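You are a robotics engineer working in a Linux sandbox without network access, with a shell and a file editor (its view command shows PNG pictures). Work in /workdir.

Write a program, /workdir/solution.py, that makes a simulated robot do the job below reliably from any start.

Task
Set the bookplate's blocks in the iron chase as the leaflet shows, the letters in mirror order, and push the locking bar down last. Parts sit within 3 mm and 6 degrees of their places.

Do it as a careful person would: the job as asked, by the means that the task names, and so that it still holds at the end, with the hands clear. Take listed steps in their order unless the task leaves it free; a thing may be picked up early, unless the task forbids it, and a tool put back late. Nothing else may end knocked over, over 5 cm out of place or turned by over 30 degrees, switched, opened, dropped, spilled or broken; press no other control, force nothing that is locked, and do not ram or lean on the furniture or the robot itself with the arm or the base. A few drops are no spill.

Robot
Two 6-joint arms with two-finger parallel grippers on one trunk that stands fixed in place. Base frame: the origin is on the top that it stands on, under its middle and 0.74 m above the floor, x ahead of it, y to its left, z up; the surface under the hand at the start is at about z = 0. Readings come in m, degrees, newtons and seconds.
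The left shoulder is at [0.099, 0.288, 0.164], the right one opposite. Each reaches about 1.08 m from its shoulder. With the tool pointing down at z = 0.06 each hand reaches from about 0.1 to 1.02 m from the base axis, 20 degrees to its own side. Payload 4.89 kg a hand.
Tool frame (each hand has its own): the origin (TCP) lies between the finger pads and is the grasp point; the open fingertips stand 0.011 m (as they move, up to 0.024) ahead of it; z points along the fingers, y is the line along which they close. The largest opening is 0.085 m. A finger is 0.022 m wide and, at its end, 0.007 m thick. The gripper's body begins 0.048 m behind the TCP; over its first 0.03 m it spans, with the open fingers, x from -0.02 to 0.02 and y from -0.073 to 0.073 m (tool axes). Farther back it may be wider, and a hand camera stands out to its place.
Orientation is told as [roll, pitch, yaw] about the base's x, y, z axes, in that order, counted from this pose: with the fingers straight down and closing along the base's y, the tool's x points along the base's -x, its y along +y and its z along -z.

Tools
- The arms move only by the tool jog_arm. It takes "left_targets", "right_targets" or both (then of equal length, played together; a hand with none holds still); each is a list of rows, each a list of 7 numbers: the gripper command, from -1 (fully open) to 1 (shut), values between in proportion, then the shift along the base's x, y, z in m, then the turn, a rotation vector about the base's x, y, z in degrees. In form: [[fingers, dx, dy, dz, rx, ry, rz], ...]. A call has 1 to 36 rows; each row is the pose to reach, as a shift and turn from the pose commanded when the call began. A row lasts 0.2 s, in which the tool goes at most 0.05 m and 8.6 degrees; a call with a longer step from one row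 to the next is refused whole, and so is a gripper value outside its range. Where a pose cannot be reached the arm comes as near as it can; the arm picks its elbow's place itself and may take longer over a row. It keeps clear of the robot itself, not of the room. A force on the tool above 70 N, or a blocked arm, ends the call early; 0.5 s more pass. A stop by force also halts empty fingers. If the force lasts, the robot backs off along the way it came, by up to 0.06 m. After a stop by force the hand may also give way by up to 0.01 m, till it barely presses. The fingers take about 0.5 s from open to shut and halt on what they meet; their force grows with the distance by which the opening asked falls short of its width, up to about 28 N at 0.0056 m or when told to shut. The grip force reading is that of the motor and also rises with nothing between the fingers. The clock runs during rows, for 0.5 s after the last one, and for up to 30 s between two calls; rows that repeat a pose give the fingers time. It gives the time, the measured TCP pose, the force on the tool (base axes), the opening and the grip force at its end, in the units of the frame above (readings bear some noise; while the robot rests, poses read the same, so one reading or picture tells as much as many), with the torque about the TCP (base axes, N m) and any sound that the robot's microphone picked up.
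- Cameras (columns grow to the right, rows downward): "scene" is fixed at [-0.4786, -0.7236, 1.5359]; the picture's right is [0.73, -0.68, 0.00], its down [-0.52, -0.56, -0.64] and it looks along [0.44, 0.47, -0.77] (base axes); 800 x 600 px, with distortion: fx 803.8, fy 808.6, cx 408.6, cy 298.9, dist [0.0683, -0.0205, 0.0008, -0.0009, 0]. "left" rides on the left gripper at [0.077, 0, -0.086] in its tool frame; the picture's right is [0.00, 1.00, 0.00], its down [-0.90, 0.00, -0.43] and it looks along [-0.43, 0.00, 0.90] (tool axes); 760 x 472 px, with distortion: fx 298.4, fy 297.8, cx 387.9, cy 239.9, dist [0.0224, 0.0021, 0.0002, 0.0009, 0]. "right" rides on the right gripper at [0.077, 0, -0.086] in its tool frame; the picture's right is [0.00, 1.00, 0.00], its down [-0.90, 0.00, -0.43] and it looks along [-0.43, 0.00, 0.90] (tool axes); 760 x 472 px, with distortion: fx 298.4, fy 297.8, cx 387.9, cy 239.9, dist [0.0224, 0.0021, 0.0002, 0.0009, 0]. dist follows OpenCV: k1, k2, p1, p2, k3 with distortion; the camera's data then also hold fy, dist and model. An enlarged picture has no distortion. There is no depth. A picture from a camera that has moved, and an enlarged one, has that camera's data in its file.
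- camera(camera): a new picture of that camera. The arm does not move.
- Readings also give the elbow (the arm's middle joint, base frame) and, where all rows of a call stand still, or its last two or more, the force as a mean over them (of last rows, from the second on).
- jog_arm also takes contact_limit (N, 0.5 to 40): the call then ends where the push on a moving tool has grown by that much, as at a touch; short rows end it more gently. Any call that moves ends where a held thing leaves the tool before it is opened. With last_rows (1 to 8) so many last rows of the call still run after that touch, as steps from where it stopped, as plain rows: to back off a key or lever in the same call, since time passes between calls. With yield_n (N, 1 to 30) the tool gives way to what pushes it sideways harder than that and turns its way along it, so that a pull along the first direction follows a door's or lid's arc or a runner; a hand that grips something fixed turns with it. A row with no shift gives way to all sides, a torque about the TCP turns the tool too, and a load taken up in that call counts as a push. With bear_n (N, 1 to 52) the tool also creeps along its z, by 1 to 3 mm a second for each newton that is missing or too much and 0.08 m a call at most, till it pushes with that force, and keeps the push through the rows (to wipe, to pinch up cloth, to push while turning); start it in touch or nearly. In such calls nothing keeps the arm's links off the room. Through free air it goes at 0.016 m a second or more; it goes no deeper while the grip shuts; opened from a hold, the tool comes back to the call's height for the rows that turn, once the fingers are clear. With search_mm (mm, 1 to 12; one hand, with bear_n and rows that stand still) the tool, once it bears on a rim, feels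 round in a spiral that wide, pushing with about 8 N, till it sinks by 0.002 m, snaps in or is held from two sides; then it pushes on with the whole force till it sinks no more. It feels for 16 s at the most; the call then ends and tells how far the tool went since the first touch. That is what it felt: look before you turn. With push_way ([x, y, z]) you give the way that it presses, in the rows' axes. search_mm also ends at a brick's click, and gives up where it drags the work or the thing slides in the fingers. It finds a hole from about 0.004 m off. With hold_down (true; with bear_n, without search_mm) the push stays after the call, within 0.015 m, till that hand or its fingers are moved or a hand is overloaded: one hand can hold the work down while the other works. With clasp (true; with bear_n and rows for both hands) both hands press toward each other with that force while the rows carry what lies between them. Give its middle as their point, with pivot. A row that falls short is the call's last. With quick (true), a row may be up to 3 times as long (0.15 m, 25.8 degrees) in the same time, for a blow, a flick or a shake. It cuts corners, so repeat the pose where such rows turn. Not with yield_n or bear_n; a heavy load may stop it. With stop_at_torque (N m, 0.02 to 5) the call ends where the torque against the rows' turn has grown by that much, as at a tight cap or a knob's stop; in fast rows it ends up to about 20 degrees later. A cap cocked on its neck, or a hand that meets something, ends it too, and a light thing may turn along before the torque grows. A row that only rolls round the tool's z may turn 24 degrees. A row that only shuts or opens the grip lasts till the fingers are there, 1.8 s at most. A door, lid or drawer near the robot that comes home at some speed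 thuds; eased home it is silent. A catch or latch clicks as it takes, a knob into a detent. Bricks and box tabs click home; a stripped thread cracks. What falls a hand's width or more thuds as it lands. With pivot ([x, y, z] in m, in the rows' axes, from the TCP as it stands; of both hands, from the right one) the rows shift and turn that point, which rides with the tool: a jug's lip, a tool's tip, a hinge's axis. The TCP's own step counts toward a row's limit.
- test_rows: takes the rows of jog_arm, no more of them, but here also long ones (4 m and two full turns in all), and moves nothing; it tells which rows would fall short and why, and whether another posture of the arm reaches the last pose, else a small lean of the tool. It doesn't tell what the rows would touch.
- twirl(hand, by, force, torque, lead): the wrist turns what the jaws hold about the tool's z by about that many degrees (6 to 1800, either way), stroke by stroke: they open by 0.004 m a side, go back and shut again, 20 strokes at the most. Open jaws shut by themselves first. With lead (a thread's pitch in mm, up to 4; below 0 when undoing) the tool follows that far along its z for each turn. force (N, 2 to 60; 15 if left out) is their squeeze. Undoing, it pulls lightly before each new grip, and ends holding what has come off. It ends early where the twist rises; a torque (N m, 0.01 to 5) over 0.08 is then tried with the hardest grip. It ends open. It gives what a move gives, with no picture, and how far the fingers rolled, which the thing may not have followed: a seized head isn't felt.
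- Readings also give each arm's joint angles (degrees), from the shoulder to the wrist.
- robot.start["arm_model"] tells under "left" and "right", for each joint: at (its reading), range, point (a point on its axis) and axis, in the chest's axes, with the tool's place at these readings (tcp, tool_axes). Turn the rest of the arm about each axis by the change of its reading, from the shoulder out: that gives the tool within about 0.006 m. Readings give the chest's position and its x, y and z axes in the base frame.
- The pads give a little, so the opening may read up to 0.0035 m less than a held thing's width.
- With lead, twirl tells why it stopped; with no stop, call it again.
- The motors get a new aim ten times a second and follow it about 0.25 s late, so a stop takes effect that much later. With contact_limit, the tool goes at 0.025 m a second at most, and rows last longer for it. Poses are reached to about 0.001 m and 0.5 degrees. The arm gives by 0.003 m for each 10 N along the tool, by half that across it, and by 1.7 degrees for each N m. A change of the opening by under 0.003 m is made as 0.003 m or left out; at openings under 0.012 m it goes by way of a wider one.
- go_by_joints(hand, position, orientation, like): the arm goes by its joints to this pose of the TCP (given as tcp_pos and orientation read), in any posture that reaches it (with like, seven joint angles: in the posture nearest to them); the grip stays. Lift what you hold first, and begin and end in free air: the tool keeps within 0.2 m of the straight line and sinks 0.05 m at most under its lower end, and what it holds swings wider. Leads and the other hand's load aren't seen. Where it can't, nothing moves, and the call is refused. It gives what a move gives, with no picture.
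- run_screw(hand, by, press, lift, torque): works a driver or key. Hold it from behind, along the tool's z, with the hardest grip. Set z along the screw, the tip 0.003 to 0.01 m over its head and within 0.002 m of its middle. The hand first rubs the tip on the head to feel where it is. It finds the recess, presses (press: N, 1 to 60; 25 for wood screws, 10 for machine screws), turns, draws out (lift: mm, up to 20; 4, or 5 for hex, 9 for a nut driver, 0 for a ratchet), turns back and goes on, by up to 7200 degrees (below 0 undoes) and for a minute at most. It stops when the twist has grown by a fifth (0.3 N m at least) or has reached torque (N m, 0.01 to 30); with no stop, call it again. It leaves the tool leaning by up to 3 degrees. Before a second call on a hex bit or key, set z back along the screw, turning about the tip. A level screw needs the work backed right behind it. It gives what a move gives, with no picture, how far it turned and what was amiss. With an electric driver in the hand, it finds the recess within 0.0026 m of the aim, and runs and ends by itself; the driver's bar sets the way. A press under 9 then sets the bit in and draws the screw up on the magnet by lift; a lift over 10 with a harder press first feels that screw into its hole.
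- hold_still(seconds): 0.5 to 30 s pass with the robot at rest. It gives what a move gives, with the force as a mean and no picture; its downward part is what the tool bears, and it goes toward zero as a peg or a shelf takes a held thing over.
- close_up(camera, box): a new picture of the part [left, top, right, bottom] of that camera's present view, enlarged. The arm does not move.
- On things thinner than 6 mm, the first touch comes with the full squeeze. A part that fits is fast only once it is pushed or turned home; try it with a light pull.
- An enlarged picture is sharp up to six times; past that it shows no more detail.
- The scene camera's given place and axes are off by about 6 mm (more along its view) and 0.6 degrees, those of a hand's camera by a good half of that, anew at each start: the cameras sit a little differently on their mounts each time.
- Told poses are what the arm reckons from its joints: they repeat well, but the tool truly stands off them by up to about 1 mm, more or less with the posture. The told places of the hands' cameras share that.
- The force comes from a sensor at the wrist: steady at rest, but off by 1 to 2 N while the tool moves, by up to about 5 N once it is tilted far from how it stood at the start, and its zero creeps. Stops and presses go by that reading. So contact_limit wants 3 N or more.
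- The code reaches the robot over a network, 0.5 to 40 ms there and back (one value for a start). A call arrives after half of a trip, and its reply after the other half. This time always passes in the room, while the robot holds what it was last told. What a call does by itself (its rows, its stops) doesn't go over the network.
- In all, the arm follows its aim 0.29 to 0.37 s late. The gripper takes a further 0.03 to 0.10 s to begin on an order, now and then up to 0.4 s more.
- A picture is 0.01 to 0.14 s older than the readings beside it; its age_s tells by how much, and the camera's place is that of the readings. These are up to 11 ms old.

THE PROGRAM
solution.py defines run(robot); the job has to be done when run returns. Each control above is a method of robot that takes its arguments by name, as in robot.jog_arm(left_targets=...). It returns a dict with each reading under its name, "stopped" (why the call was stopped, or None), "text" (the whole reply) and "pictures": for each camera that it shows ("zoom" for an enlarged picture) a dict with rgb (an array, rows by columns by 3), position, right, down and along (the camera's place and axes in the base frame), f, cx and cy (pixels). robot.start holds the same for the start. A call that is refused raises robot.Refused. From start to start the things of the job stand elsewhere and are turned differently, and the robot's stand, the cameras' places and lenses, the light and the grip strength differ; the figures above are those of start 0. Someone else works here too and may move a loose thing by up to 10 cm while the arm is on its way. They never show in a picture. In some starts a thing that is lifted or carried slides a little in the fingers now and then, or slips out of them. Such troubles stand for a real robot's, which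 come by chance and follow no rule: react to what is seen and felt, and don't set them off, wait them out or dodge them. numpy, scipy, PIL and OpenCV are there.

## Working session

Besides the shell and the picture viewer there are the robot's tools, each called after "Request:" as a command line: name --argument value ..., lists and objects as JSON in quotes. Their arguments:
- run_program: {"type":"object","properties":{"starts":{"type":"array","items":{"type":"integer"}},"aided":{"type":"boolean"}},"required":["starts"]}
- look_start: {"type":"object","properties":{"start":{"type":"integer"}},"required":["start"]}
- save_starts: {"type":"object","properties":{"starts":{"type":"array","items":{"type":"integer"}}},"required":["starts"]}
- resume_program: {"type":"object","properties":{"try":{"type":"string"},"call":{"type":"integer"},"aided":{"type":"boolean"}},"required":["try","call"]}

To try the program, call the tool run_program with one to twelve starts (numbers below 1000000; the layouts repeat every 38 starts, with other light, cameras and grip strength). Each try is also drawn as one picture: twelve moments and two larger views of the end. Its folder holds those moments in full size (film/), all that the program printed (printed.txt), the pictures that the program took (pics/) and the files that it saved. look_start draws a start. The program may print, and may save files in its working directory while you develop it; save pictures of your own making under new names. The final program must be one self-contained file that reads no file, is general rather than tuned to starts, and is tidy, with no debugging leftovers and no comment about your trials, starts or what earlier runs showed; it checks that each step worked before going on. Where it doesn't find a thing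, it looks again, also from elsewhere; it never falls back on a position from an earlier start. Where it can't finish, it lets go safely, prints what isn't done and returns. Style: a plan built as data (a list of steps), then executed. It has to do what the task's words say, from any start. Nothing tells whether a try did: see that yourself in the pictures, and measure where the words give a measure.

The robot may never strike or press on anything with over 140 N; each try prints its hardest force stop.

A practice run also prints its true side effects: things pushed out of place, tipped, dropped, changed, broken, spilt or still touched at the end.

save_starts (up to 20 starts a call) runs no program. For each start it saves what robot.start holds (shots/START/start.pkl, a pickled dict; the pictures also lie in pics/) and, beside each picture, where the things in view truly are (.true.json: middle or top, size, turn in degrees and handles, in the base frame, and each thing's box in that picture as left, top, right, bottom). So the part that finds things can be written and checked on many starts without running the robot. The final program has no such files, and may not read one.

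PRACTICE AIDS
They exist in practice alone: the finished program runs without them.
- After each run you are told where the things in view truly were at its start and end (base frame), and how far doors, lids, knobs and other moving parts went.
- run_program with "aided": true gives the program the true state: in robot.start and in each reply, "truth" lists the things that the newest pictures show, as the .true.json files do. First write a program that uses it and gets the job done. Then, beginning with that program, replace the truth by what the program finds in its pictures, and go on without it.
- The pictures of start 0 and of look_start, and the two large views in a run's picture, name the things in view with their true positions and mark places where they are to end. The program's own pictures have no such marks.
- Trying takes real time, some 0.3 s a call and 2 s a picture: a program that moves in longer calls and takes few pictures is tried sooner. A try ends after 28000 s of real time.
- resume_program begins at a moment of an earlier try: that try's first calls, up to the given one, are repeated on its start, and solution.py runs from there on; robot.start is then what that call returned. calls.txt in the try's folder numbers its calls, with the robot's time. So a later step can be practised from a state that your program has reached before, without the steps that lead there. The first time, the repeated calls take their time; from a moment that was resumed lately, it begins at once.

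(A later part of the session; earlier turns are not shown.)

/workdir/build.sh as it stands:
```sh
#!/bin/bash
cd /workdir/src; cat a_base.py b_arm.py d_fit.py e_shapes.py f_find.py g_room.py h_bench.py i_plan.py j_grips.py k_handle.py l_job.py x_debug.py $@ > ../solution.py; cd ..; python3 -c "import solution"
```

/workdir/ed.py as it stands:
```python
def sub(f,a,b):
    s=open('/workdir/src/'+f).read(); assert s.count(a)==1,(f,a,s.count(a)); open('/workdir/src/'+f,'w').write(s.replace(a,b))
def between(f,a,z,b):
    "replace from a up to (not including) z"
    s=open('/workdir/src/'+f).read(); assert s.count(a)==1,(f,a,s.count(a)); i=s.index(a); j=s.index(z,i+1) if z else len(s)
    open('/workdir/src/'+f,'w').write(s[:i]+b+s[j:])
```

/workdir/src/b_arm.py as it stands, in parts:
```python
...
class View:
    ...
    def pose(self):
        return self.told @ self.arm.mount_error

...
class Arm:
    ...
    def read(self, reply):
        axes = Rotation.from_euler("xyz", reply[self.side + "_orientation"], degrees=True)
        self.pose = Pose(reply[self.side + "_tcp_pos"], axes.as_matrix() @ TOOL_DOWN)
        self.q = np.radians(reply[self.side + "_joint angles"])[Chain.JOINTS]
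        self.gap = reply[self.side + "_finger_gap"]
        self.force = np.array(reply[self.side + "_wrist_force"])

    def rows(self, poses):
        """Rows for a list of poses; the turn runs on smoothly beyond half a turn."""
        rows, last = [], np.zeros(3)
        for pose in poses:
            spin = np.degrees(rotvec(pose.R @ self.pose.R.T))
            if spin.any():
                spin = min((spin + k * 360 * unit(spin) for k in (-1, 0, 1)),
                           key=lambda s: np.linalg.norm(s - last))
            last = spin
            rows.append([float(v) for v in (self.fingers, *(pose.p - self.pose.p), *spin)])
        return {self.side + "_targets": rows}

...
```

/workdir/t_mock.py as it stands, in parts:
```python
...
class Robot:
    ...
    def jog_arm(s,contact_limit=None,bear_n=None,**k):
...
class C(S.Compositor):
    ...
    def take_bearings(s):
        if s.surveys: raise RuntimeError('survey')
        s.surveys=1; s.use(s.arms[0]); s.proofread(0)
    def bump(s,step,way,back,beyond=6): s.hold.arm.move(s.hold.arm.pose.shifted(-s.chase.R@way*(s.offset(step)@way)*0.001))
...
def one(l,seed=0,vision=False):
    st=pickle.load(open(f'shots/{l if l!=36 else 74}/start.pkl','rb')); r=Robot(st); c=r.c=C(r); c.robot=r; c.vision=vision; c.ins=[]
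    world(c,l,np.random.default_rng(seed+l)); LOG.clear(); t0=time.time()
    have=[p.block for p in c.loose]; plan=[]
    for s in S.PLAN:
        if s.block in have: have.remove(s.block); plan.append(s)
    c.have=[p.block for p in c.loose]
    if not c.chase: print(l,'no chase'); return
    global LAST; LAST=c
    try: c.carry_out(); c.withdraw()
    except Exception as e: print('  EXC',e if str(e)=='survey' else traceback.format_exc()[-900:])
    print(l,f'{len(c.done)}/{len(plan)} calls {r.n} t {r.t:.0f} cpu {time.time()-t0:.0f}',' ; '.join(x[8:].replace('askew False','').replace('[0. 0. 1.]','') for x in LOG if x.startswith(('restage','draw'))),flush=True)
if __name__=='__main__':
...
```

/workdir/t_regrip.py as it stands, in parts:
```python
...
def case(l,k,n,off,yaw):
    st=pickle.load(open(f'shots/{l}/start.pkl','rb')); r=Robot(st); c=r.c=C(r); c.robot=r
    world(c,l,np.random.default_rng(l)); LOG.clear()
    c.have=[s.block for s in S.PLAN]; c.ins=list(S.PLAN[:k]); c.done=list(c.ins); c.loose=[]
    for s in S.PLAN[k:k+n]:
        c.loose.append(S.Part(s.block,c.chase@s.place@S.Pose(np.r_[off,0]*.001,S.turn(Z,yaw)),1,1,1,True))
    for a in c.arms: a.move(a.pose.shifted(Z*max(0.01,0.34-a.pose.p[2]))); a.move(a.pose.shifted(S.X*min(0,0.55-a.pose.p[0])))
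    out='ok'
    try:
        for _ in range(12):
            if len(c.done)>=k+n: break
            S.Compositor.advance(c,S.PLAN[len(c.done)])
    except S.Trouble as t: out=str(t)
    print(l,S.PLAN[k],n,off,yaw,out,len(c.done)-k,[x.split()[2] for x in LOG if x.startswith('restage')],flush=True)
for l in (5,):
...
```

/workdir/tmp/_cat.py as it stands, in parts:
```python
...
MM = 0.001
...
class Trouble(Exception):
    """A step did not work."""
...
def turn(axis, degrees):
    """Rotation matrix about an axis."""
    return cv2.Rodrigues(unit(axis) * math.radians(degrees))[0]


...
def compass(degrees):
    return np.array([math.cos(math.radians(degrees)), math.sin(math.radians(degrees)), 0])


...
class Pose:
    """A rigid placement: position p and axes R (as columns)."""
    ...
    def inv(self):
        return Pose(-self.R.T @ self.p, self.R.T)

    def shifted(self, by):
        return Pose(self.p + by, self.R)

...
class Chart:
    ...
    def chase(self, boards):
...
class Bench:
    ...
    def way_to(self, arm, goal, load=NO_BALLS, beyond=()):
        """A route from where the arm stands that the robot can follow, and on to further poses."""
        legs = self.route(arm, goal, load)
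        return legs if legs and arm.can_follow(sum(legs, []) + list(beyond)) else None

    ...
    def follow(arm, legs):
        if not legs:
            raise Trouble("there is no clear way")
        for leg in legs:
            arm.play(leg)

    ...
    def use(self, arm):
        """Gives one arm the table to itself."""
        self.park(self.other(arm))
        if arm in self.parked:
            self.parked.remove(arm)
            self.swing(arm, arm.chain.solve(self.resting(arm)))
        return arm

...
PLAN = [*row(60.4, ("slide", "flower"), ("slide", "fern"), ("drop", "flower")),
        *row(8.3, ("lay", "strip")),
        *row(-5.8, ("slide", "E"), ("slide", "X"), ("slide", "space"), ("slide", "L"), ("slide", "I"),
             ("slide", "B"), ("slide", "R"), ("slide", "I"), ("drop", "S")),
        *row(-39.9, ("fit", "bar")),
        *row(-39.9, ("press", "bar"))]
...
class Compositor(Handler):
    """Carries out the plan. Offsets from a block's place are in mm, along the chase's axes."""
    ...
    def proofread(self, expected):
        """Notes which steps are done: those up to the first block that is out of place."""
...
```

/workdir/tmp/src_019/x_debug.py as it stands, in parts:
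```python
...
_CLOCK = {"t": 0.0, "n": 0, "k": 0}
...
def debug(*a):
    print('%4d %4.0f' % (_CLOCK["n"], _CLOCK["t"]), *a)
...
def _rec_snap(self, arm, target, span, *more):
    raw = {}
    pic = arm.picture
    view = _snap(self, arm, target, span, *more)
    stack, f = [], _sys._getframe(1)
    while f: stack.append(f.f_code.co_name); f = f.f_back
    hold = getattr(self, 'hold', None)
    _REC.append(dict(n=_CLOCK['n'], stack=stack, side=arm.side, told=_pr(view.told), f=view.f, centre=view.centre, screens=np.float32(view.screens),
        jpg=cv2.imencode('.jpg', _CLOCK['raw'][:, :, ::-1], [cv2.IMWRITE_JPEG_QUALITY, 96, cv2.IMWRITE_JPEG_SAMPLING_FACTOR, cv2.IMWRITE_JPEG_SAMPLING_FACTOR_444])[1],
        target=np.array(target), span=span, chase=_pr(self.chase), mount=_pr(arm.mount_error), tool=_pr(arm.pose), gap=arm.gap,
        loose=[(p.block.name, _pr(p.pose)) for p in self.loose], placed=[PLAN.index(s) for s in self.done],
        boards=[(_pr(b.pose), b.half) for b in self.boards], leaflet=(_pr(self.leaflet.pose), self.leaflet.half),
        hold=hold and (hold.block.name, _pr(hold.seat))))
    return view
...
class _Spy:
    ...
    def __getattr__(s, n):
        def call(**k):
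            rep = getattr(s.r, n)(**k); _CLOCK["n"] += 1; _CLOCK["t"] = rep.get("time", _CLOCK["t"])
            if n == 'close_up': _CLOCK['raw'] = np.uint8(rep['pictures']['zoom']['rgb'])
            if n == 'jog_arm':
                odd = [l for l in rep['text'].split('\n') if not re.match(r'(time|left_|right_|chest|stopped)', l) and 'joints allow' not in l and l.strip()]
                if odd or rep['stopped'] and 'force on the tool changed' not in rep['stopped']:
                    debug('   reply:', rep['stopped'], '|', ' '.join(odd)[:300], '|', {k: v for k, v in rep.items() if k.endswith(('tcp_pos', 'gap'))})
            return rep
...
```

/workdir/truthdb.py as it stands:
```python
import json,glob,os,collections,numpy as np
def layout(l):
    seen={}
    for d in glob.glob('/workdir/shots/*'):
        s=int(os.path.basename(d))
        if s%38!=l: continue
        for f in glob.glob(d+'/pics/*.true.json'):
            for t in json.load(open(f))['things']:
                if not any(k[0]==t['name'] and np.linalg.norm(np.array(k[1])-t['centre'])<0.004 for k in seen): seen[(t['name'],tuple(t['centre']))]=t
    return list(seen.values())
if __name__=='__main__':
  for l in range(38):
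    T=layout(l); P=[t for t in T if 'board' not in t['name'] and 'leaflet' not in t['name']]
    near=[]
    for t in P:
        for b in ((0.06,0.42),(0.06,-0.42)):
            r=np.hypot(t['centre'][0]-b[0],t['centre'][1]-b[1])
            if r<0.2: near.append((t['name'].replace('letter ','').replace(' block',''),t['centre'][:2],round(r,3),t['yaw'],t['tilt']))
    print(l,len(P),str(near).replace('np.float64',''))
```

View /workdir/tmp/m.png

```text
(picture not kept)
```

```bash
cd /workdir; python3 - <<'EOF'
s=open('t_mock.py').read()
s=s.replace("s.surveys=1; s.proofread(s.use(s.arms[0]),0)","s.surveys=1; s.use(s.arms[0]); s.proofread(0)")
s=s.replace("if x.startswith('restage')","if x.startswith(('restage','draw'))")
open('t_mock.py','w').write(s)
EOF
(timeout 560 python3 t_mock.py 0 3 10 11 13 17 15 9 > tmp/m1.txt 2>&1 &) ; timeout 560 python3 t_mock.py 0 26 28 25 34 23 36 35 > tmp/m2.txt 2>&1; sleep 5; cut -c1-420 tmp/m1.txt tmp/m2.txt
```

```text
3 15/14 calls 424 t 639 cpu 7  [ 2.64266051 -3.002723    8.5       ] ; rightings bar left lean 15  left 0 
10 15/14 calls 408 t 566 cpu 10 shifts I left lean 45  left 0 askew True ;  [17.73581556 -9.24342179  8.5       ] ;  [2.57916482 3.05743501 9.        ]
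11 15/14 calls 427 t 604 cpu 10 shifts L left lean 27  left 0  ; rightings I left lean 30  left 0 
13 15/14 calls 407 t 566 cpu 9 shifts I left lean 45  left 0 askew True ;  [19.32024228 -5.16993599  8.5       ]
   advance > advance > find > survey [('right', [0.395, -0.38, 0.287], [-17.0, -3.0, 99.0, 61.0, 90.0, -18.0])]
Trying again: the chase is not to be seen
  EXC survey
17 11/13 calls 342 t 508 cpu 11 shifts L left lean 45  left 0 askew True ;  [18.72818985 -7.01818388  8.5       ]
26 15/14 calls 432 t 627 cpu 10 shifts R left lean 0 [1. 0. 0.] left 0  ; rightings R left lean 30  left 17  ;  [ 2.56882715 -3.06612574  8.5       ]
   advance > advance > find > survey [('left', [0.395, 0.38, 0.287], [-17.0, -3.0, 99.0, 61.0, 90.0, -18.0])]
Trying again: the chase is not to be seen
  EXC survey
28 11/12 calls 311 t 444 cpu 7 rightings I left lean 30  left 17 
25 15/13 calls 383 t 543 cpu 6 rightings E left lean 30  left 0 
34 15/14 calls 419 t 607 cpu 7 rightings L left lean 30  left 0  ;  [1.78617127 3.57904906 9.        ]
23 15/14 calls 409 t 586 cpu 6 rightings I left lean 57  left 0 
36 15/12 calls 373 t 566 cpu 6 rightings X left lean 30  left 0 
35 15/13 calls 374 t 553 cpu 6 
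```

```bash
cd /workdir; cat > src/x_drop.py <<'EOF'

_insert = Compositor.insert
_DROP = {}
def _drop_insert(self, step):
    if not _DROP:
        rng = np.random.default_rng(int(abs(self.arms[0].lens['f'] * 1e4)))
        _DROP.update(rng=rng, steps=set(rng.choice(np.arange(1, 14), 4, replace=False)))
    k, rng, arm = PLAN.index(step), _DROP['rng'], self.hold.arm
    if k not in _DROP['steps']:
        return _insert(self, step)
    _DROP['steps'].remove(k)
    for _ in range(30):
        near = PLAN[rng.integers(0, k)]
        at = self.chase([near.u + rng.uniform(-1, 1) * (near.block.half[0] + 0.005), near.v + rng.uniform(-1, 1) * (near.block.half[1] + 0.005), 0])
        tool = Pose(at + Z * (0.042 + rng.uniform(0, 0.015) + step.block.half[2]), turn(Z, rng.uniform(-60, 60)) @ self.hold.pose.R) @ self.hold.seat.inv()
        way = compass(rng.uniform(0, 360)) * rng.uniform(0.005, 0.03)
        legs = self.way_to(arm, tool.shifted(-way * 2), self.hold.load, beyond=[tool.shifted(way * 2)])
        if legs: break
    self.follow(arm, legs)
    rows = arm.rows([tool.shifted(way * j) for j in (-1, 0, 1, 2, 2, 2)])
    for row in rows[arm.side + '_targets'][2:]: row[0] = -1.0
    arm.fingers = -1.0
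    arm.read(arm.robot.jog_arm(**rows))
    self.hold = None
    debug('SABOTAGE', step.block.name, self.chase.inv()(at) / MM)
    raise Trouble('sabotage')
Compositor.insert = _drop_insert
EOF
python3 - <<'EOF'
from ed import *
sub('x_debug.py',"if n == 'close_up': _CLOCK['raw']","if n == 'close_up': _CLOCK['truth'] = rep.get('truth'); _CLOCK['raw']")
sub('x_debug.py',"hold=hold and","truth=_CLOCK.get('truth'), hold=hold and")
EOF
./build.sh x_drop.py
```

```text
(no output)
```

Request:
run_program --starts '[46,47,4,17,19,22,27,29]' --aided true

```text
start 46: the program ran to its end; ended at 1458 s after 917 calls; force stops 0; side effects: none; picture: runs/023_start46/film.png
truly, at the start (base frame, m): iron chase middle [0.346, 0.026, 0.009], turned -81.0 degrees; letter e block middle [0.44, 0.389, 0.017], turned -34.0 degrees; letter x block middle [0.422, 0.262, 0.02], turned 123.0 degrees; blank space block middle [0.251, 0.218, 0.018], turned -87.0 degrees; letter l block middle [0.154, 0.378, 0.012], turned -127.0 degrees; letter i block middle [0.271, 0.279, 0.02], turned -165.0 degrees; letter b block middle [0.454, 0.333, 0.017], turned 124.0 degrees; letter r block middle [0.387, 0.199, 0.02], turned 23.0 degrees; letter i block middle [0.227, 0.293, 0.02], turned 38.0 degrees; letter s block middle [0.326, 0.161, 0.008], turned -58.0 degrees; fern block middle [0.354, -0.253, 0.02], turned 72.0 degrees; flower block middle [0.36, -0.158, 0.02], turned -66.0 degrees; flower block middle [0.429, -0.255, 0.02], turned -86.0 degrees; spacing strip middle [0.28, -0.2, 0.015], turned -92.0 degrees; bookplate leaflet middle [0.607, 0.039, 0.133], turned -83.0 degrees; block board middle [0.335, -0.2, 0.004], turned -90.0 degrees
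truly, at the end (base frame, m): iron chase middle [0.347, 0.025, 0.009], turned -81.0 degrees; letter e block middle [0.337, -0.047, 0.018], turned -81.0 degrees; letter x block middle [0.333, -0.026, 0.018], turned -81.0 degrees; blank space block middle [0.33, -0.008, 0.016], turned -81.0 degrees; letter l block middle [0.328, 0.007, 0.018], turned -81.0 degrees; letter i block middle [0.316, 0.076, 0.018], turned 99.0 degrees; letter b block middle [0.322, 0.038, 0.018], turned -81.0 degrees; letter r block middle [0.319, 0.059, 0.018], turned -81.0 degrees; letter i block middle [0.325, 0.022, 0.018], turned 99.0 degrees; letter s block middle [0.314, 0.09, 0.018], turned -81.0 degrees; fern block middle [0.382, 0.03, 0.018], turned -81.0 degrees; flower block middle [0.373, 0.084, 0.018], turned -81.0 degrees; flower block middle [0.39, -0.023, 0.018], turned -81.0 degrees; spacing strip middle [0.349, 0.025, 0.013], turned -81.0 degrees; locking bar middle [0.299, 0.017, 0.026], turned -81.0 degrees
locked.
 917 1458 END cpu 141 wall 1682
........................................................................................................................................................................................................................................................................................................................................................................................................................................................................................................................................................................................................................................................................................................................................................................................................................................................................................................................................................................................................................................................................................................................................................................................................................................................................................................................................................................................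........................................................................................................................................................................................................................................................................................................................................................................................................................................................................................................................................................................................................................................................................................................................................................................................................................................................................................................................................................................................................................................................................................................ END calls 917 ['All blocks are set and the bar is locked']

start 47: the program ran to its end; ended at 713 s after 484 calls; force stops 0; side effects: none; picture: runs/023_start47/film.png
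truly, at the start (base frame, m): iron chase middle [0.343, -0.066, 0.009], turned -167.0 degrees; letter e block middle [0.378, 0.22, 0.02], turned 73.0 degrees; letter x block middle [0.403, 0.283, 0.02], turned 103.0 degrees; blank space block middle [0.149, 0.144, 0.01], turned -91.0 degrees; letter i block middle [0.282, 0.176, 0.02], turned -63.0 degrees; letter b block middle [0.268, 0.303, 0.01], turned -60.0 degrees; letter r block middle [0.432, 0.188, 0.02], turned 128.0 degrees; letter i block middle [0.224, 0.19, 0.02], turned 45.0 degrees; letter s block middle [0.354, 0.147, 0.02], turned 80.0 degrees; fern block middle [0.34, -0.221, 0.02], turned -77.0 degrees; flower block middle [0.351, -0.318, 0.02], turned -66.0 degrees; flower block middle [0.449, -0.376, 0.02], turned 34.0 degrees; spacing strip middle [0.27, -0.282, 0.015], turned -91.0 degrees; locking bar middle [0.13, -0.301, 0.024], turned -31.0 degrees; bookplate leaflet middle [0.62, -0.089, 0.133], turned -87.0 degrees; block board middle [0.325, -0.282, 0.004], turned -89.0 degrees
truly, at the end (base frame, m): iron chase middle [0.343, -0.066, 0.009], turned -167.0 degrees; letter e block middle [0.378, 0.22, 0.02], turned 73.0 degrees; letter x block middle [0.403, 0.283, 0.02], turned 103.0 degrees; blank space block middle [0.149, 0.144, 0.01], turned -91.0 degrees; letter l block middle [0.121, 0.289, 0.012], turned 84.0 degrees; letter i block middle [0.282, 0.176, 0.02], turned -63.0 degrees; letter b block middle [0.268, 0.303, 0.01], turned -60.0 degrees; letter r block middle [0.432, 0.188, 0.02], turned 128.0 degrees; letter i block middle [0.224, 0.19, 0.02], turned 45.0 degrees; letter s block middle [0.354, 0.147, 0.02], turned 80.0 degrees; fern block middle [0.35, -0.099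, 0.018], turned -167.0 degrees; flower block middle [0.403, -0.088, 0.018], turned 13.0 degrees; flower block middle [0.298, -0.111, 0.018], turned 13.0 degrees; spacing strip middle [0.384, -0.218, 0.015], turned -147.0 degrees; locking bar middle [0.13, -0.301, 0.024], turned -31.0 degrees
press bar
 484  712 END cpu 97 wall 789
..................................................................................................................................................................................................................................................................................................................................................................................................................................................................................................................................................................................................................................................................................................................................................................................................................................................................................................................................................................................................................................................................................................................................................................................................................................................................................................................................................................................................................................................................................................................................................................................................................................................................................................................................................................................................................................................................................................................................................................................................................................................................................................................................................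.............................................................................................................................................................................................................................................................................................................................................. END calls 484 ['Not done: lay strip, slide E, slide X, s']

start 4: the program ran to its end; ended at 1462 s after 910 calls; force stops 0; side effects: none; picture: runs/023_start4/film.png
truly, at the start (base frame, m): iron chase middle [0.272, 0.041, 0.009], turned 18.0 degrees; letter e block middle [0.382, 0.207, 0.02], turned -174.0 degrees; letter x block middle [0.375, 0.374, 0.02], turned -176.0 degrees; blank space block middle [0.136, 0.242, 0.01], turned -153.0 degrees; letter l block middle [0.221, 0.344, 0.02], turned -47.0 degrees; letter i block middle [0.475, 0.19, 0.006], turned -156.0 degrees; letter b block middle [0.452, 0.27, 0.018], turned 44.0 degrees; letter r block middle [0.292, 0.351, 0.02], turned 24.0 degrees; letter s block middle [0.425, 0.335, 0.02], turned -103.0 degrees; fern block middle [0.357, -0.278, 0.02], turned -91.0 degrees; flower block middle [0.372, -0.13, 0.02], turned -47.0 degrees; flower block middle [0.478, -0.295, 0.018], turned -166.0 degrees; spacing strip middle [0.279, -0.217, 0.015], turned -87.0 degrees; locking bar middle [0.182, -0.29, 0.026], turned -178.0 degrees; bookplate leaflet middle [0.615, 0.01, 0.133], turned -88.0 degrees; type board middle [0.325, 0.28, 0.004], turned -90.0 degrees
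truly, at the end (base frame, m): iron chase middle [0.272, 0.042, 0.009], turned 18.0 degrees; letter e block middle [0.345, 0.042, 0.018], turned 18.0 degrees; letter x block middle [0.325, 0.036, 0.018], turned 18.0 degrees; blank space block middle [0.308, 0.03, 0.016], turned -162.0 degrees; letter l block middle [0.293, 0.025, 0.018], turned 18.0 degrees; letter i block middle [0.227, 0.003, 0.018], turned -162.0 degrees; letter b block middle [0.263, 0.015, 0.018], turned 18.0 degrees; letter r block middle [0.243, 0.008, 0.018], turned 18.0 degrees; letter i block middle [0.279, 0.02, 0.018], turned -162.0 degrees; letter s block middle [0.214, -0.001, 0.018], turned 18.0 degrees; fern block middle [0.262, 0.075, 0.018], turned 18.0 degrees; flower block middle [0.313, 0.092, 0.018], turned 18.0 degrees; flower block middle [0.21, 0.058, 0.018], turned -162.0 degrees; spacing strip middle [0.272, 0.043, 0.013], turned -162.0 degrees; locking bar middle [0.288, -0.005, 0.026], turned -162.0 degrees
locked.
 910 1462 END cpu 162 wall 1657
..........................................................................................................................................................................................................................................................................................................................................................................................................................................................................................................................................................................................................................................................................................................................................................................................................................................................................................................................................................................................................................................................................................................................................................................................................................................................................................................................................................................................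...................................................................................................................................................................................................................................................................................................................................................................................................................................................................................................................................................................................................................................................................................................................................................................................................................................................................................................................................................................................................................................................................................................... END calls 910 ['All blocks are set and the bar is locked']

start 17: the program ran to its end; ended at 5916 s after 3177 calls; force stops 0; side effects: none; picture: runs/023_start17/film.png
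truly, at the start (base frame, m): iron chase middle [0.283, 0.049, 0.009], turned -10.0 degrees; letter e block middle [0.353, 0.393, 0.017], turned 38.0 degrees; letter x block middle [0.449, 0.373, 0.02], turned 139.0 degrees; blank space block middle [0.144, 0.239, 0.01], turned -172.0 degrees; letter l block middle [0.156, 0.384, 0.012], turned 0.0 degrees; letter i block middle [0.284, 0.351, 0.02], turned -157.0 degrees; letter b block middle [0.459, 0.187, 0.017], turned 77.0 degrees; letter r block middle [0.388, 0.313, 0.02], turned 95.0 degrees; letter s block middle [0.411, 0.226, 0.02], turned 11.0 degrees; fern block middle [0.339, -0.149, 0.02], turned 105.0 degrees; flower block middle [0.441, -0.132, 0.02], turned -168.0 degrees; flower block middle [0.471, -0.226, 0.019], turned -114.0 degrees; spacing strip middle [0.296, -0.29, 0.015], turned -71.0 degrees; locking bar middle [0.146, -0.25, 0.024], turned -31.0 degrees; bookplate leaflet middle [0.589, 0.072, 0.133], turned -90.0 degrees; block board middle [0.334, -0.198, 0.004], turned -86.0 degrees
truly, at the end (base frame, m): iron chase middle [0.283, 0.05, 0.009], turned -10.0 degrees; letter e block middle [0.348, 0.016, 0.018], turned -10.0 degrees; letter x block middle [0.327, 0.019, 0.018], turned -10.0 degrees; blank space block middle [0.309, 0.023, 0.016], turned 170.0 degrees; letter l block middle [0.293, 0.025, 0.018], turned -10.0 degrees; letter i block middle [0.279, 0.028, 0.018], turned 170.0 degrees; letter b block middle [0.263, 0.031, 0.018], turned -10.0 degrees; letter r block middle [0.242, 0.034, 0.018], turned -10.0 degrees; letter i block middle [0.35, 0.036, 0.032], turned 80.0 degrees; letter s block middle [0.411, 0.226, 0.02], turned 11.0 degrees; fern block middle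 [0.289, 0.084, 0.018], turned -10.0 degrees; flower block middle [0.342, 0.075, 0.018], turned 170.0 degrees; flower block middle [0.236, 0.093, 0.018], turned -10.0 degrees; spacing strip middle [0.283, 0.051, 0.013], turned -10.0 degrees; locking bar middle [0.146, -0.25, 0.024], turned -31.0 degrees
s bar
3177 5916 END cpu 1708 wall 6346
........................................................................................................................................................................................................................................................................................................................................................................................................................................................................................................................................................................................................................................................................................................................................................................................................................................................................................................................................................................................................................................................................................................................................................................................................................................................................................................................................................................................................................................................................................................................................................................................................................................................................................................................................................................................................................................................................................................................................................................................................................................................................................................................................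........................................................................................................................................................................................................................................................................................................................................................ END calls 3177 ['Not done: slide I, drop S, fit bar, pres']

start 19: the program ran to its end; ended at 3158 s after 1647 calls; force stops 0; side effects: none; picture: runs/023_start19/film.png
truly, at the start (base frame, m): iron chase middle [0.342, 0.042, 0.009], turned 125.0 degrees; letter e block middle [0.273, 0.401, 0.01], turned -83.0 degrees; letter x block middle [0.351, 0.285, 0.02], turned 61.0 degrees; letter i block middle [0.294, 0.216, 0.02], turned -43.0 degrees; letter b block middle [0.427, 0.369, 0.02], turned 27.0 degrees; letter r block middle [0.436, 0.266, 0.02], turned -175.0 degrees; letter i block middle [0.248, 0.28, 0.02], turned -88.0 degrees; letter s block middle [0.266, 0.326, 0.02], turned -69.0 degrees; fern block middle [0.345, -0.219, 0.02], turned -120.0 degrees; flower block middle [0.431, -0.149, 0.02], turned -96.0 degrees; flower block middle [0.427, -0.259, 0.02], turned -88.0 degrees; spacing strip middle [0.3, -0.136, 0.015], turned 8.0 degrees; bookplate leaflet middle [0.6, 0.041, 0.133], turned -86.0 degrees; type board middle [0.322, 0.28, 0.004], turned -90.0 degrees; block board middle [0.335, -0.201, 0.004], turned -92.0 degrees
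truly, at the end (base frame, m): iron chase middle [0.342, 0.042, 0.009], turned 125.0 degrees; letter e block middle [0.322, 0.113, 0.018], turned 125.0 degrees; letter x block middle [0.335, 0.096, 0.018], turned 125.0 degrees; blank space block middle [0.345, 0.081, 0.016], turned 125.0 degrees; letter l block middle [0.354, 0.068, 0.018], turned 125.0 degrees; letter i block middle [0.323, 0.098, 0.035], turned 64.0 degrees; letter b block middle [0.4, 0.22, 0.02], turned 125.0 degrees; letter r block middle [0.219, -0.041, 0.012], turned 170.0 degrees; letter i block middle [0.363, 0.056, 0.018], turned -55.0 degrees; fern block middle [0.315, 0.023, 0.018], turned 125.0 degrees; flower block middle [0.282, 0.066, 0.018], turned -55.0 degrees; flower block middle [0.344, -0.022, 0.018], turned -55.0 degrees; spacing strip middle [0.342, 0.042, 0.013], turned -55.0 degrees; locking bar middle [0.221, -0.266, 0.028], turned 77.0 degrees
ss bar
1647 3158 END cpu 587 wall 3165
.............................................................................................................................................................................................................................................................................................................................................................................................................................................................................................................................................................................................................................................................................................................................................................................................................................................................................................................................................................................................................................................................................................................................................................................................................................................................................................................................................................................................................................................................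................................................................................................................................................................................................................................................................................................................................................................................................................................................................................................................................................................................................................................................................................................................................................................................................................................................................................................................................................................................................................................... END calls 1647 ['Not done: slide E, slide X, slide space,']

start 22: the program ran to its end; ended at 5394 s after 2666 calls; force stops 0; side effects: none; picture: runs/023_start22/film.png
truly, at the start (base frame, m): iron chase middle [0.269, 0.056, 0.009], turned -91.0 degrees; letter e block middle [0.331, 0.245, 0.02], turned -57.0 degrees; letter x block middle [0.353, 0.349, 0.02], turned -60.0 degrees; blank space block middle [0.251, 0.218, 0.018], turned -87.0 degrees; letter i block middle [0.403, 0.39, 0.017], turned 159.0 degrees; letter b block middle [0.376, 0.299, 0.02], turned 110.0 degrees; letter r block middle [0.454, 0.222, 0.017], turned 95.0 degrees; letter s block middle [0.392, 0.17, 0.017], turned 21.0 degrees; fern block middle [0.34, -0.122, 0.02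], turned 7.0 degrees; flower block middle [0.427, -0.184, 0.02], turned 179.0 degrees; flower block middle [0.39, -0.293, 0.02], turned 171.0 degrees; spacing strip middle [0.28, -0.2, 0.015], turned -92.0 degrees; locking bar middle [0.129, -0.212, 0.02], turned -50.0 degrees; bookplate leaflet middle [0.607, 0.072, 0.133], turned -89.0 degrees; block board middle [0.335, -0.2, 0.004], turned -90.0 degrees
truly, at the end (base frame, m): iron chase middle [0.27, 0.056, 0.009], turned -91.0 degrees; letter e block middle [0.246, -0.013, 0.018], turned -91.0 degrees; letter x block middle [0.246, 0.008, 0.018], turned -91.0 degrees; blank space block middle [0.247, 0.027, 0.016], turned -91.0 degrees; letter l block middle [0.247, 0.042, 0.018], turned -91.0 degrees; letter i block middle [0.247, 0.057, 0.018], turned 89.0 degrees; letter b block middle [0.248, 0.073, 0.018], turned -91.0 degrees; letter r block middle [0.248, 0.094, 0.018], turned -91.0 degrees; letter i block middle [0.276, -0.007, 0.041], turned 90.0 degrees; letter s block middle [0.392, 0.17, 0.017], turned 21.0 degrees; fern block middle [0.304, 0.055, 0.018], turned -91.0 degrees; flower block middle [0.303, 0.001, 0.018], turned -91.0 degrees; flower block middle [0.306, 0.109, 0.018], turned -91.0 degrees; spacing strip middle [0.271, 0.056, 0.013], turned -91.0 degrees; locking bar middle [0.129, -0.212, 0.02], turned -50.0 degrees
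s bar
2666 5394 END cpu 1273 wall 5391
.........................................................................................................................................................................................................................................................................................................................................................................................................................................................................................................................................................................................................................................................................................................................................................................................................................................................................................................................................................................................................................................................................................................................................................................................................................................................................................................................................................................................................................................................................................................................................................................................................................................................................................................................................................................................................................................................................................................................................................................................................................................................................................................................................................................................................................................................................................................................................................................................................................................................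....................................... END calls 2666 ['Not done: slide I, drop S, fit bar, pres']

start 27: the program ran to its end; ended at 1382 s after 888 calls; force stops 0; side effects: none; picture: runs/023_start27/film.png
truly, at the start (base frame, m): iron chase middle [0.322, 0.042, 0.009], turned -94.0 degrees; letter e block middle [0.378, 0.163, 0.01], turned -56.0 degrees; letter x block middle [0.458, 0.311, 0.017], turned -76.0 degrees; blank space block middle [0.251, 0.218, 0.018], turned -87.0 degrees; letter l block middle [0.243, 0.317, 0.02], turned -123.0 degrees; letter i block middle [0.297, 0.161, 0.006], turned 109.0 degrees; letter b block middle [0.379, 0.354, 0.02], turned 2.0 degrees; letter r block middle [0.398, 0.293, 0.02], turned 133.0 degrees; letter i block middle [0.212, 0.271, 0.02], turned -68.0 degrees; letter s block middle [0.382, 0.232, 0.02], turned -76.0 degrees; fern block middle [0.339, -0.207, 0.02], turned 156.0 degrees; flower block middle [0.428, -0.17, 0.02], turned -93.0 degrees; flower block middle [0.341, -0.302, 0.02], turned 161.0 degrees; spacing strip middle [0.281, -0.228, 0.015], turned -91.0 degrees; locking bar middle [0.139, -0.25, 0.024], turned -171.0 degrees; bookplate leaflet middle [0.592, 0.074, 0.133], turned -89.0 degrees
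truly, at the end (base frame, m): iron chase middle [0.322, 0.041, 0.009], turned -94.0 degrees; letter e block middle [0.295, -0.026, 0.018], turned -94.0 degrees; letter x block middle [0.296, -0.005, 0.018], turned -94.0 degrees; blank space block middle [0.298, 0.013, 0.016], turned -94.0 degrees; letter l block middle [0.299, 0.029, 0.018], turned -94.0 degrees; letter i block middle [0.304, 0.098, 0.018], turned 86.0 degrees; letter b block middle [0.301, 0.06, 0.018], turned -94.0 degrees; letter r block middle [0.302, 0.081, 0.018], turned -94.0 degrees; letter i block middle [0.3, 0.044, 0.018], turned -94.0 degrees; letter s block middle [0.305, 0.112, 0.018], turned -94.0 degrees; fern block middle [0.356, 0.038, 0.018], turned -94.0 degrees; flower block middle [0.353, -0.015, 0.018], turned -94.0 degrees; flower block middle [0.36, 0.093, 0.018], turned -94.0 degrees; spacing strip middle [0.324, 0.041, 0.013], turned -94.0 degrees; locking bar middle [0.272, 0.045, 0.026], turned -94.0 degrees
locked.
 888 1382 END cpu 164 wall 1594
........................................................................................................................................................................................................................................................................................................................................................................................................................................................................................................................................................................................................................................................................................................................................................................................................................................................................................................................................................................................................................................................................................................................................................................................................................................................................................................................................................................................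........................................................................................................................................................................................................................................................................................................................................................................................................................................................................................................................................................................................................................................................................................................................................................................................................................................................................................................................................................................................................................................................................................................ END calls 888 ['All blocks are set and the bar is locked']

start 29: the program ran to its end; ended at 1443 s after 918 calls; force stops 0; side effects: none; picture: runs/023_start29/film.png
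truly, at the start (base frame, m): iron chase middle [0.328, 0.041, 0.009], turned 24.0 degrees; letter e block middle [0.414, 0.384, 0.018], turned 31.0 degrees; letter x block middle [0.315, 0.357, 0.02], turned 147.0 degrees; blank space block middle [0.116, 0.206, 0.01], turned -31.0 degrees; letter i block middle [0.269, 0.203, 0.02], turned 101.0 degrees; letter b block middle [0.4, 0.306, 0.02], turned -94.0 degrees; letter r block middle [0.378, 0.184, 0.02], turned 90.0 degrees; letter i block middle [0.213, 0.279, 0.02], turned 178.0 degrees; letter s block middle [0.36, 0.232, 0.02], turned 22.0 degrees; fern block middle [0.326, -0.248, 0.02], turned 56.0 degrees; flower block middle [0.419, -0.235, 0.02], turned 1.0 degrees; flower block middle [0.433, -0.309, 0.018], turned -179.0 degrees; spacing strip middle [0.268, -0.195, 0.015], turned -94.0 degrees; locking bar middle [0.172, -0.219, 0.026], turned -62.0 degrees; bookplate leaflet middle [0.612, 0.102, 0.133], turned -93.0 degrees; type board middle [0.326, 0.282, 0.004], turned -93.0 degrees
truly, at the end (base frame, m): iron chase middle [0.328, 0.041, 0.009], turned 24.0 degrees; letter e block middle [0.401, 0.048, 0.018], turned 24.0 degrees; letter x block middle [0.381, 0.04, 0.018], turned 24.0 degrees; blank space block middle [0.364, 0.032, 0.016], turned 24.0 degrees; letter l block middle [0.35, 0.026, 0.018], turned 24.0 degrees; letter i block middle [0.336, 0.02, 0.018], turned 24.0 degrees; letter b block middle [0.322, 0.014, 0.018], turned 24.0 degrees; letter r block middle [0.302, 0.005, 0.018], turned 24.0 degrees; letter i block middle [0.287, -0.002, 0.018], turned -156.0 degrees; letter s block middle [0.274, -0.007, 0.018], turned 24.0 degrees; fern block middle [0.315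, 0.073, 0.018], turned 24.0 degrees; flower block middle [0.364, 0.095, 0.018], turned 24.0 degrees; flower block middle [0.265, 0.051, 0.018], turned -156.0 degrees; spacing strip middle [0.327, 0.043, 0.013], turned -156.0 degrees; locking bar middle [0.348, -0.005, 0.026], turned 24.0 degrees
locked.
 918 1443 END cpu 181 wall 1654
..............................................................................................................................................................................................................................................................................................................................................................................................................................................................................................................................................................................................................................................................................................................................................................................................................................................................................................................................................................................................................................................................................................................................................................................................................................................................................................................................................................................................................................................................................................................................................................................................................................................................................................................................................................................................................................................................................................................................................................................................................................................................................................................................................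.................................................................................................................................................................................................................................................................................................................................................. END calls 918 ['All blocks are set and the bar is locked']
```

```bash
cd /workdir
for s in 46 4 27 29; do echo == $s; W=150 ./lg 023_start$s | grep -A6 "SABOT" | grep "SABOT\|seen\|nothing" | cut -c1-130 | awk '/SABOT/{n=0} n++<3'; W=150 ./lg 023_start$s | grep "Trying\|not in its\|draw" | grep -v sabot | cut -c1-110; done; echo == 47;  W=150 ./lg 023_start47 | sed -n '/SABOT/,$p' | grep -v "bump\|chase \[" | head -60
```

```text
== 46
 199  298 SABOTAGE fern [29.5 43.   0. ]
 232  356 seen fern [392.6 -30.4  40.5] yaw 59.4 tilt 0.0 flat 1 like 0.45 fit 0.48 score 1782 [('fern', 0, 983)] 4
 303  459 SABOTAGE strip [-13.3  50.    0. ]
 332  504 seen strip [387.4  47.8  35.7] yaw 62.7 tilt 0.0 flat 1 like 0.44 fit 0.43 score 795 [('bar', 90, -549)] 4
 382  585 SABOTAGE E [-31.5  43.9   0. ]
 416  646 seen E [494.5  55.    9.6] yaw -36.5 tilt 90.0 flat 1 like 0.88 fit 0.50 score 992 [('S', 93, 933)] 4
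 711 1129 SABOTAGE I [ 72.3 -25.2   0. ]
 740 1174 seen I [313.2 -93.7  19.5] yaw 9.7 tilt 156.6 flat 0 like 0.93 fit 0.41 score 698 [('S', 180, 549)] 4
Trying again: stopped in row 13 (left hand): the arm was blocked (forearm on something outside); the commanded
Trying again: stopped in row 15 (left hand): the arm was blocked (forearm on something outside); the commanded
 569  893 draw out [22.  -9.6  8.5]
== 4
 192  289 SABOTAGE fern [29.5 43.   0. ]
 215  324 seen fern [268.2  67.6  30.3] yaw -123.8 tilt 20.1 flat 0 like 0.67 fit 0.72 score 2757 [('fern', 20, 1850)] 2
 326  506 SABOTAGE strip [-13.3  50.    0. ]
 355  545 seen strip [238.   86.2  36.2] yaw 70.5 tilt 0.8 flat 0 like 0.48 fit 0.56 score 1331 [('bar', 92, -882)] 4
 425  647 SABOTAGE E [-31.5  43.9   0. ]
 452  696 nothing at [271.  43.  40.]
 464  717 seen S [203.6  66.2  40.9] yaw 44.0 tilt 90.9 flat 0 like 0.54 fit 0.35 score 574 [('L', 91, 565)] 4
 745 1193 SABOTAGE I [ 72.3 -25.2   0. ]
 772 1246 nothing at [342.5   1.2  16. ]
 778 1255 nothing at [243.6   6.9  40. ]
Trying again: the flower block no longer lies where it did
== 27
 200  289 SABOTAGE fern [32.3  7.   0. ]
 223  323 seen fern [314.3  28.8  27.3] yaw 125.6 tilt 25.5 flat 0 like 0.71 fit 0.79 score 2934 [('fern', 26, 2029)] 2
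 298  438 SABOTAGE strip [-27.8  43.    0. ]
 327  480 seen strip [362.9  64.3  36.2] yaw 82.5 tilt 0.0 flat 1 like 0.49 fit 0.40 score 1506 [('bar', 96, -704)] 4
 398  590 SABOTAGE E [-38.3  21.9   0. ]
 431  646 seen E [341.3  71.5  40.2] yaw 37.9 tilt 0.0 flat 1 like 0.32 fit 0.39 score 313 [('B', 0, 204)] 4
 690 1046 SABOTAGE I [61.4  5.   0. ]
 723 1106 seen B [260.4  42.2  12.5] yaw 177.4 tilt 32.3 flat 0 like 0.21 fit 0.05 score 227 [('E', 39, 227)] 4
 723 1106 nothing at [268.8  12.5  16. ]
== 29
 192  284 SABOTAGE fern [32.3  7.   0. ]
 221  324 seen fern [367.9  46.   28.3] yaw 23.6 tilt 29.5 flat 0 like 0.45 fit 0.58 score 1813 [('fern', 20, 937)] 4
 296  435 SABOTAGE strip [-27.8  43.    0. ]
 319  471 nothing at [290.  117.5  16. ]
 325  478 nothing at [282.5   2.5  16. ]
 387  568 SABOTAGE E [-38.3  21.9   0. ]
 416  606 seen B [295.7 -24.6  19. ] yaw -82.4 tilt 168.7 flat 0 like 0.94 fit 0.24 score 999 [('R', 170, 995)] 4
 727 1129 SABOTAGE I [61.4  5.   0. ]
 750 1165 nothing at [397.5   7.5  16. ]
 766 1206 seen E [352.5 -14.6  15.1] yaw -67.3 tilt 61.0 flat 0 like 0.29 fit 0.16 score 273 [('B', 60, 262)] 4
Trying again: the B block no longer lies where it did
== 47
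 198  286 SABOTAGE fern [32.3  7.   0. ]
Trying again: sabotage
 215  313 survey chase 0.74 [342.5 -65.    0. ] -167 2 boards 1 cloths
 231  342 seen fern [319.6 -66.5  29.4] yaw -105.5 tilt 32.3 flat 0 like 0.48 fit 0.57 score 1907 [('flower', 175, 962)] 4
 240  350 hover fern [ 0.5  0.3 -1.1] [-0.2 -0.4  0.1] fit 0.67 like 0.66/0.48
 242  355 gripped fern gap 52.0 of 52.0 [ 0.2 -0.3 -0.7]
 249  361 in hand fern [-0.1  1.1 -1.6] [-0.  -0.5  0.1] 0.61/0.56
 264  384   proof True fern [0. 0. 0. 0.] like 0.40
 267  387 hover flower [-1.5  0.9 -1. ] [ 0.2 -0.6 -0.2] fit 0.64 like 0.77/0.73
 269  392 gripped flower gap 52.0 of 52.0 [ 0.1  0.  -0.2]
 276  398 in hand flower [-1.   1.1 -1.2] [-0.   0.6 -0.3] 0.71/0.88
 292  423   proof True flower [0. 0. 0. 0.] like 0.86
 299  447 hover strip [ 0.8  1.7 -0.1] [-0.  -0.3  0.3] fit 0.47 like 0.72/0.76
 301  451 gripped strip gap 14.1 of 14.0 [0.  0.8 1. ]
 306  458 SABOTAGE strip [-27.8  43.    0. ]
Trying again: sabotage
 323  487 survey chase 0.64 [345.  -67.5   0. ] -166 2 boards 1 cloths
 329  494 nothing at [393.8 -26.2  16. ]
 341  507 seen strip [ 379.2 -113.    36.1] yaw 77.6 tilt 2.0 flat 0 like 0.47 fit 0.47 score 1193 [('bar', 92, -941)] 4
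 348  511 restage shifts strip right lean 2 [0. 0. 1.] left 0 askew False
 350  516 hover strip [ 0.1  0.1 -0.3] [-0.  -0.2 -0.1] fit 0.62 like 0.78/0.47
 352  521 gripped strip gap 14.1 of 14.0 [0.8 0.6 0.3]
 357  529 put down strip [ 380. -220.   15.] True [ 0.7 -0.   0.4]
 365  536 seen strip [ 385.5 -217.1    7.3] yaw 32.4 tilt 0.0 flat 1 like 0.82 fit 0.54 score 2428 [('bar', 88, -1033)] 2
Trying again: the strip block can't be gripped where it lies
 382  561 survey chase 0.76 [345.  -67.5   0. ] -166 2 boards 1 cloths
Trying again: the strip block can't be gripped where it lies
 405  594 survey chase 0.70 [342.5 -65.    0. ] -167 2 boards 1 cloths
Trying again: the strip block can't be gripped where it lies
 428  630 survey chase 0.67 [345.  -67.5   0. ] -166 2 boards 1 cloths
Trying again: the strip block can't be gripped where it lies
 451  660 survey chase 0.75 [345.  -67.5   0. ] -166 2 boards 1 cloths
Trying again: the strip block can't be gripped where it lies
 474  692 survey chase 0.70 [342.5 -65.    0. ] -167 2 boards 1 cloths
Trying again: the strip block can't be gripped where it lies
Stopped: the attempts to lay strip are used up
Not done: lay strip, slide E, slide X, slide space, slide L, slide I, slide B, slide R, slide I, drop S, fit bar, press bar
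 484  712 END cpu 97 wall 789
......................................................................................................................................................
```

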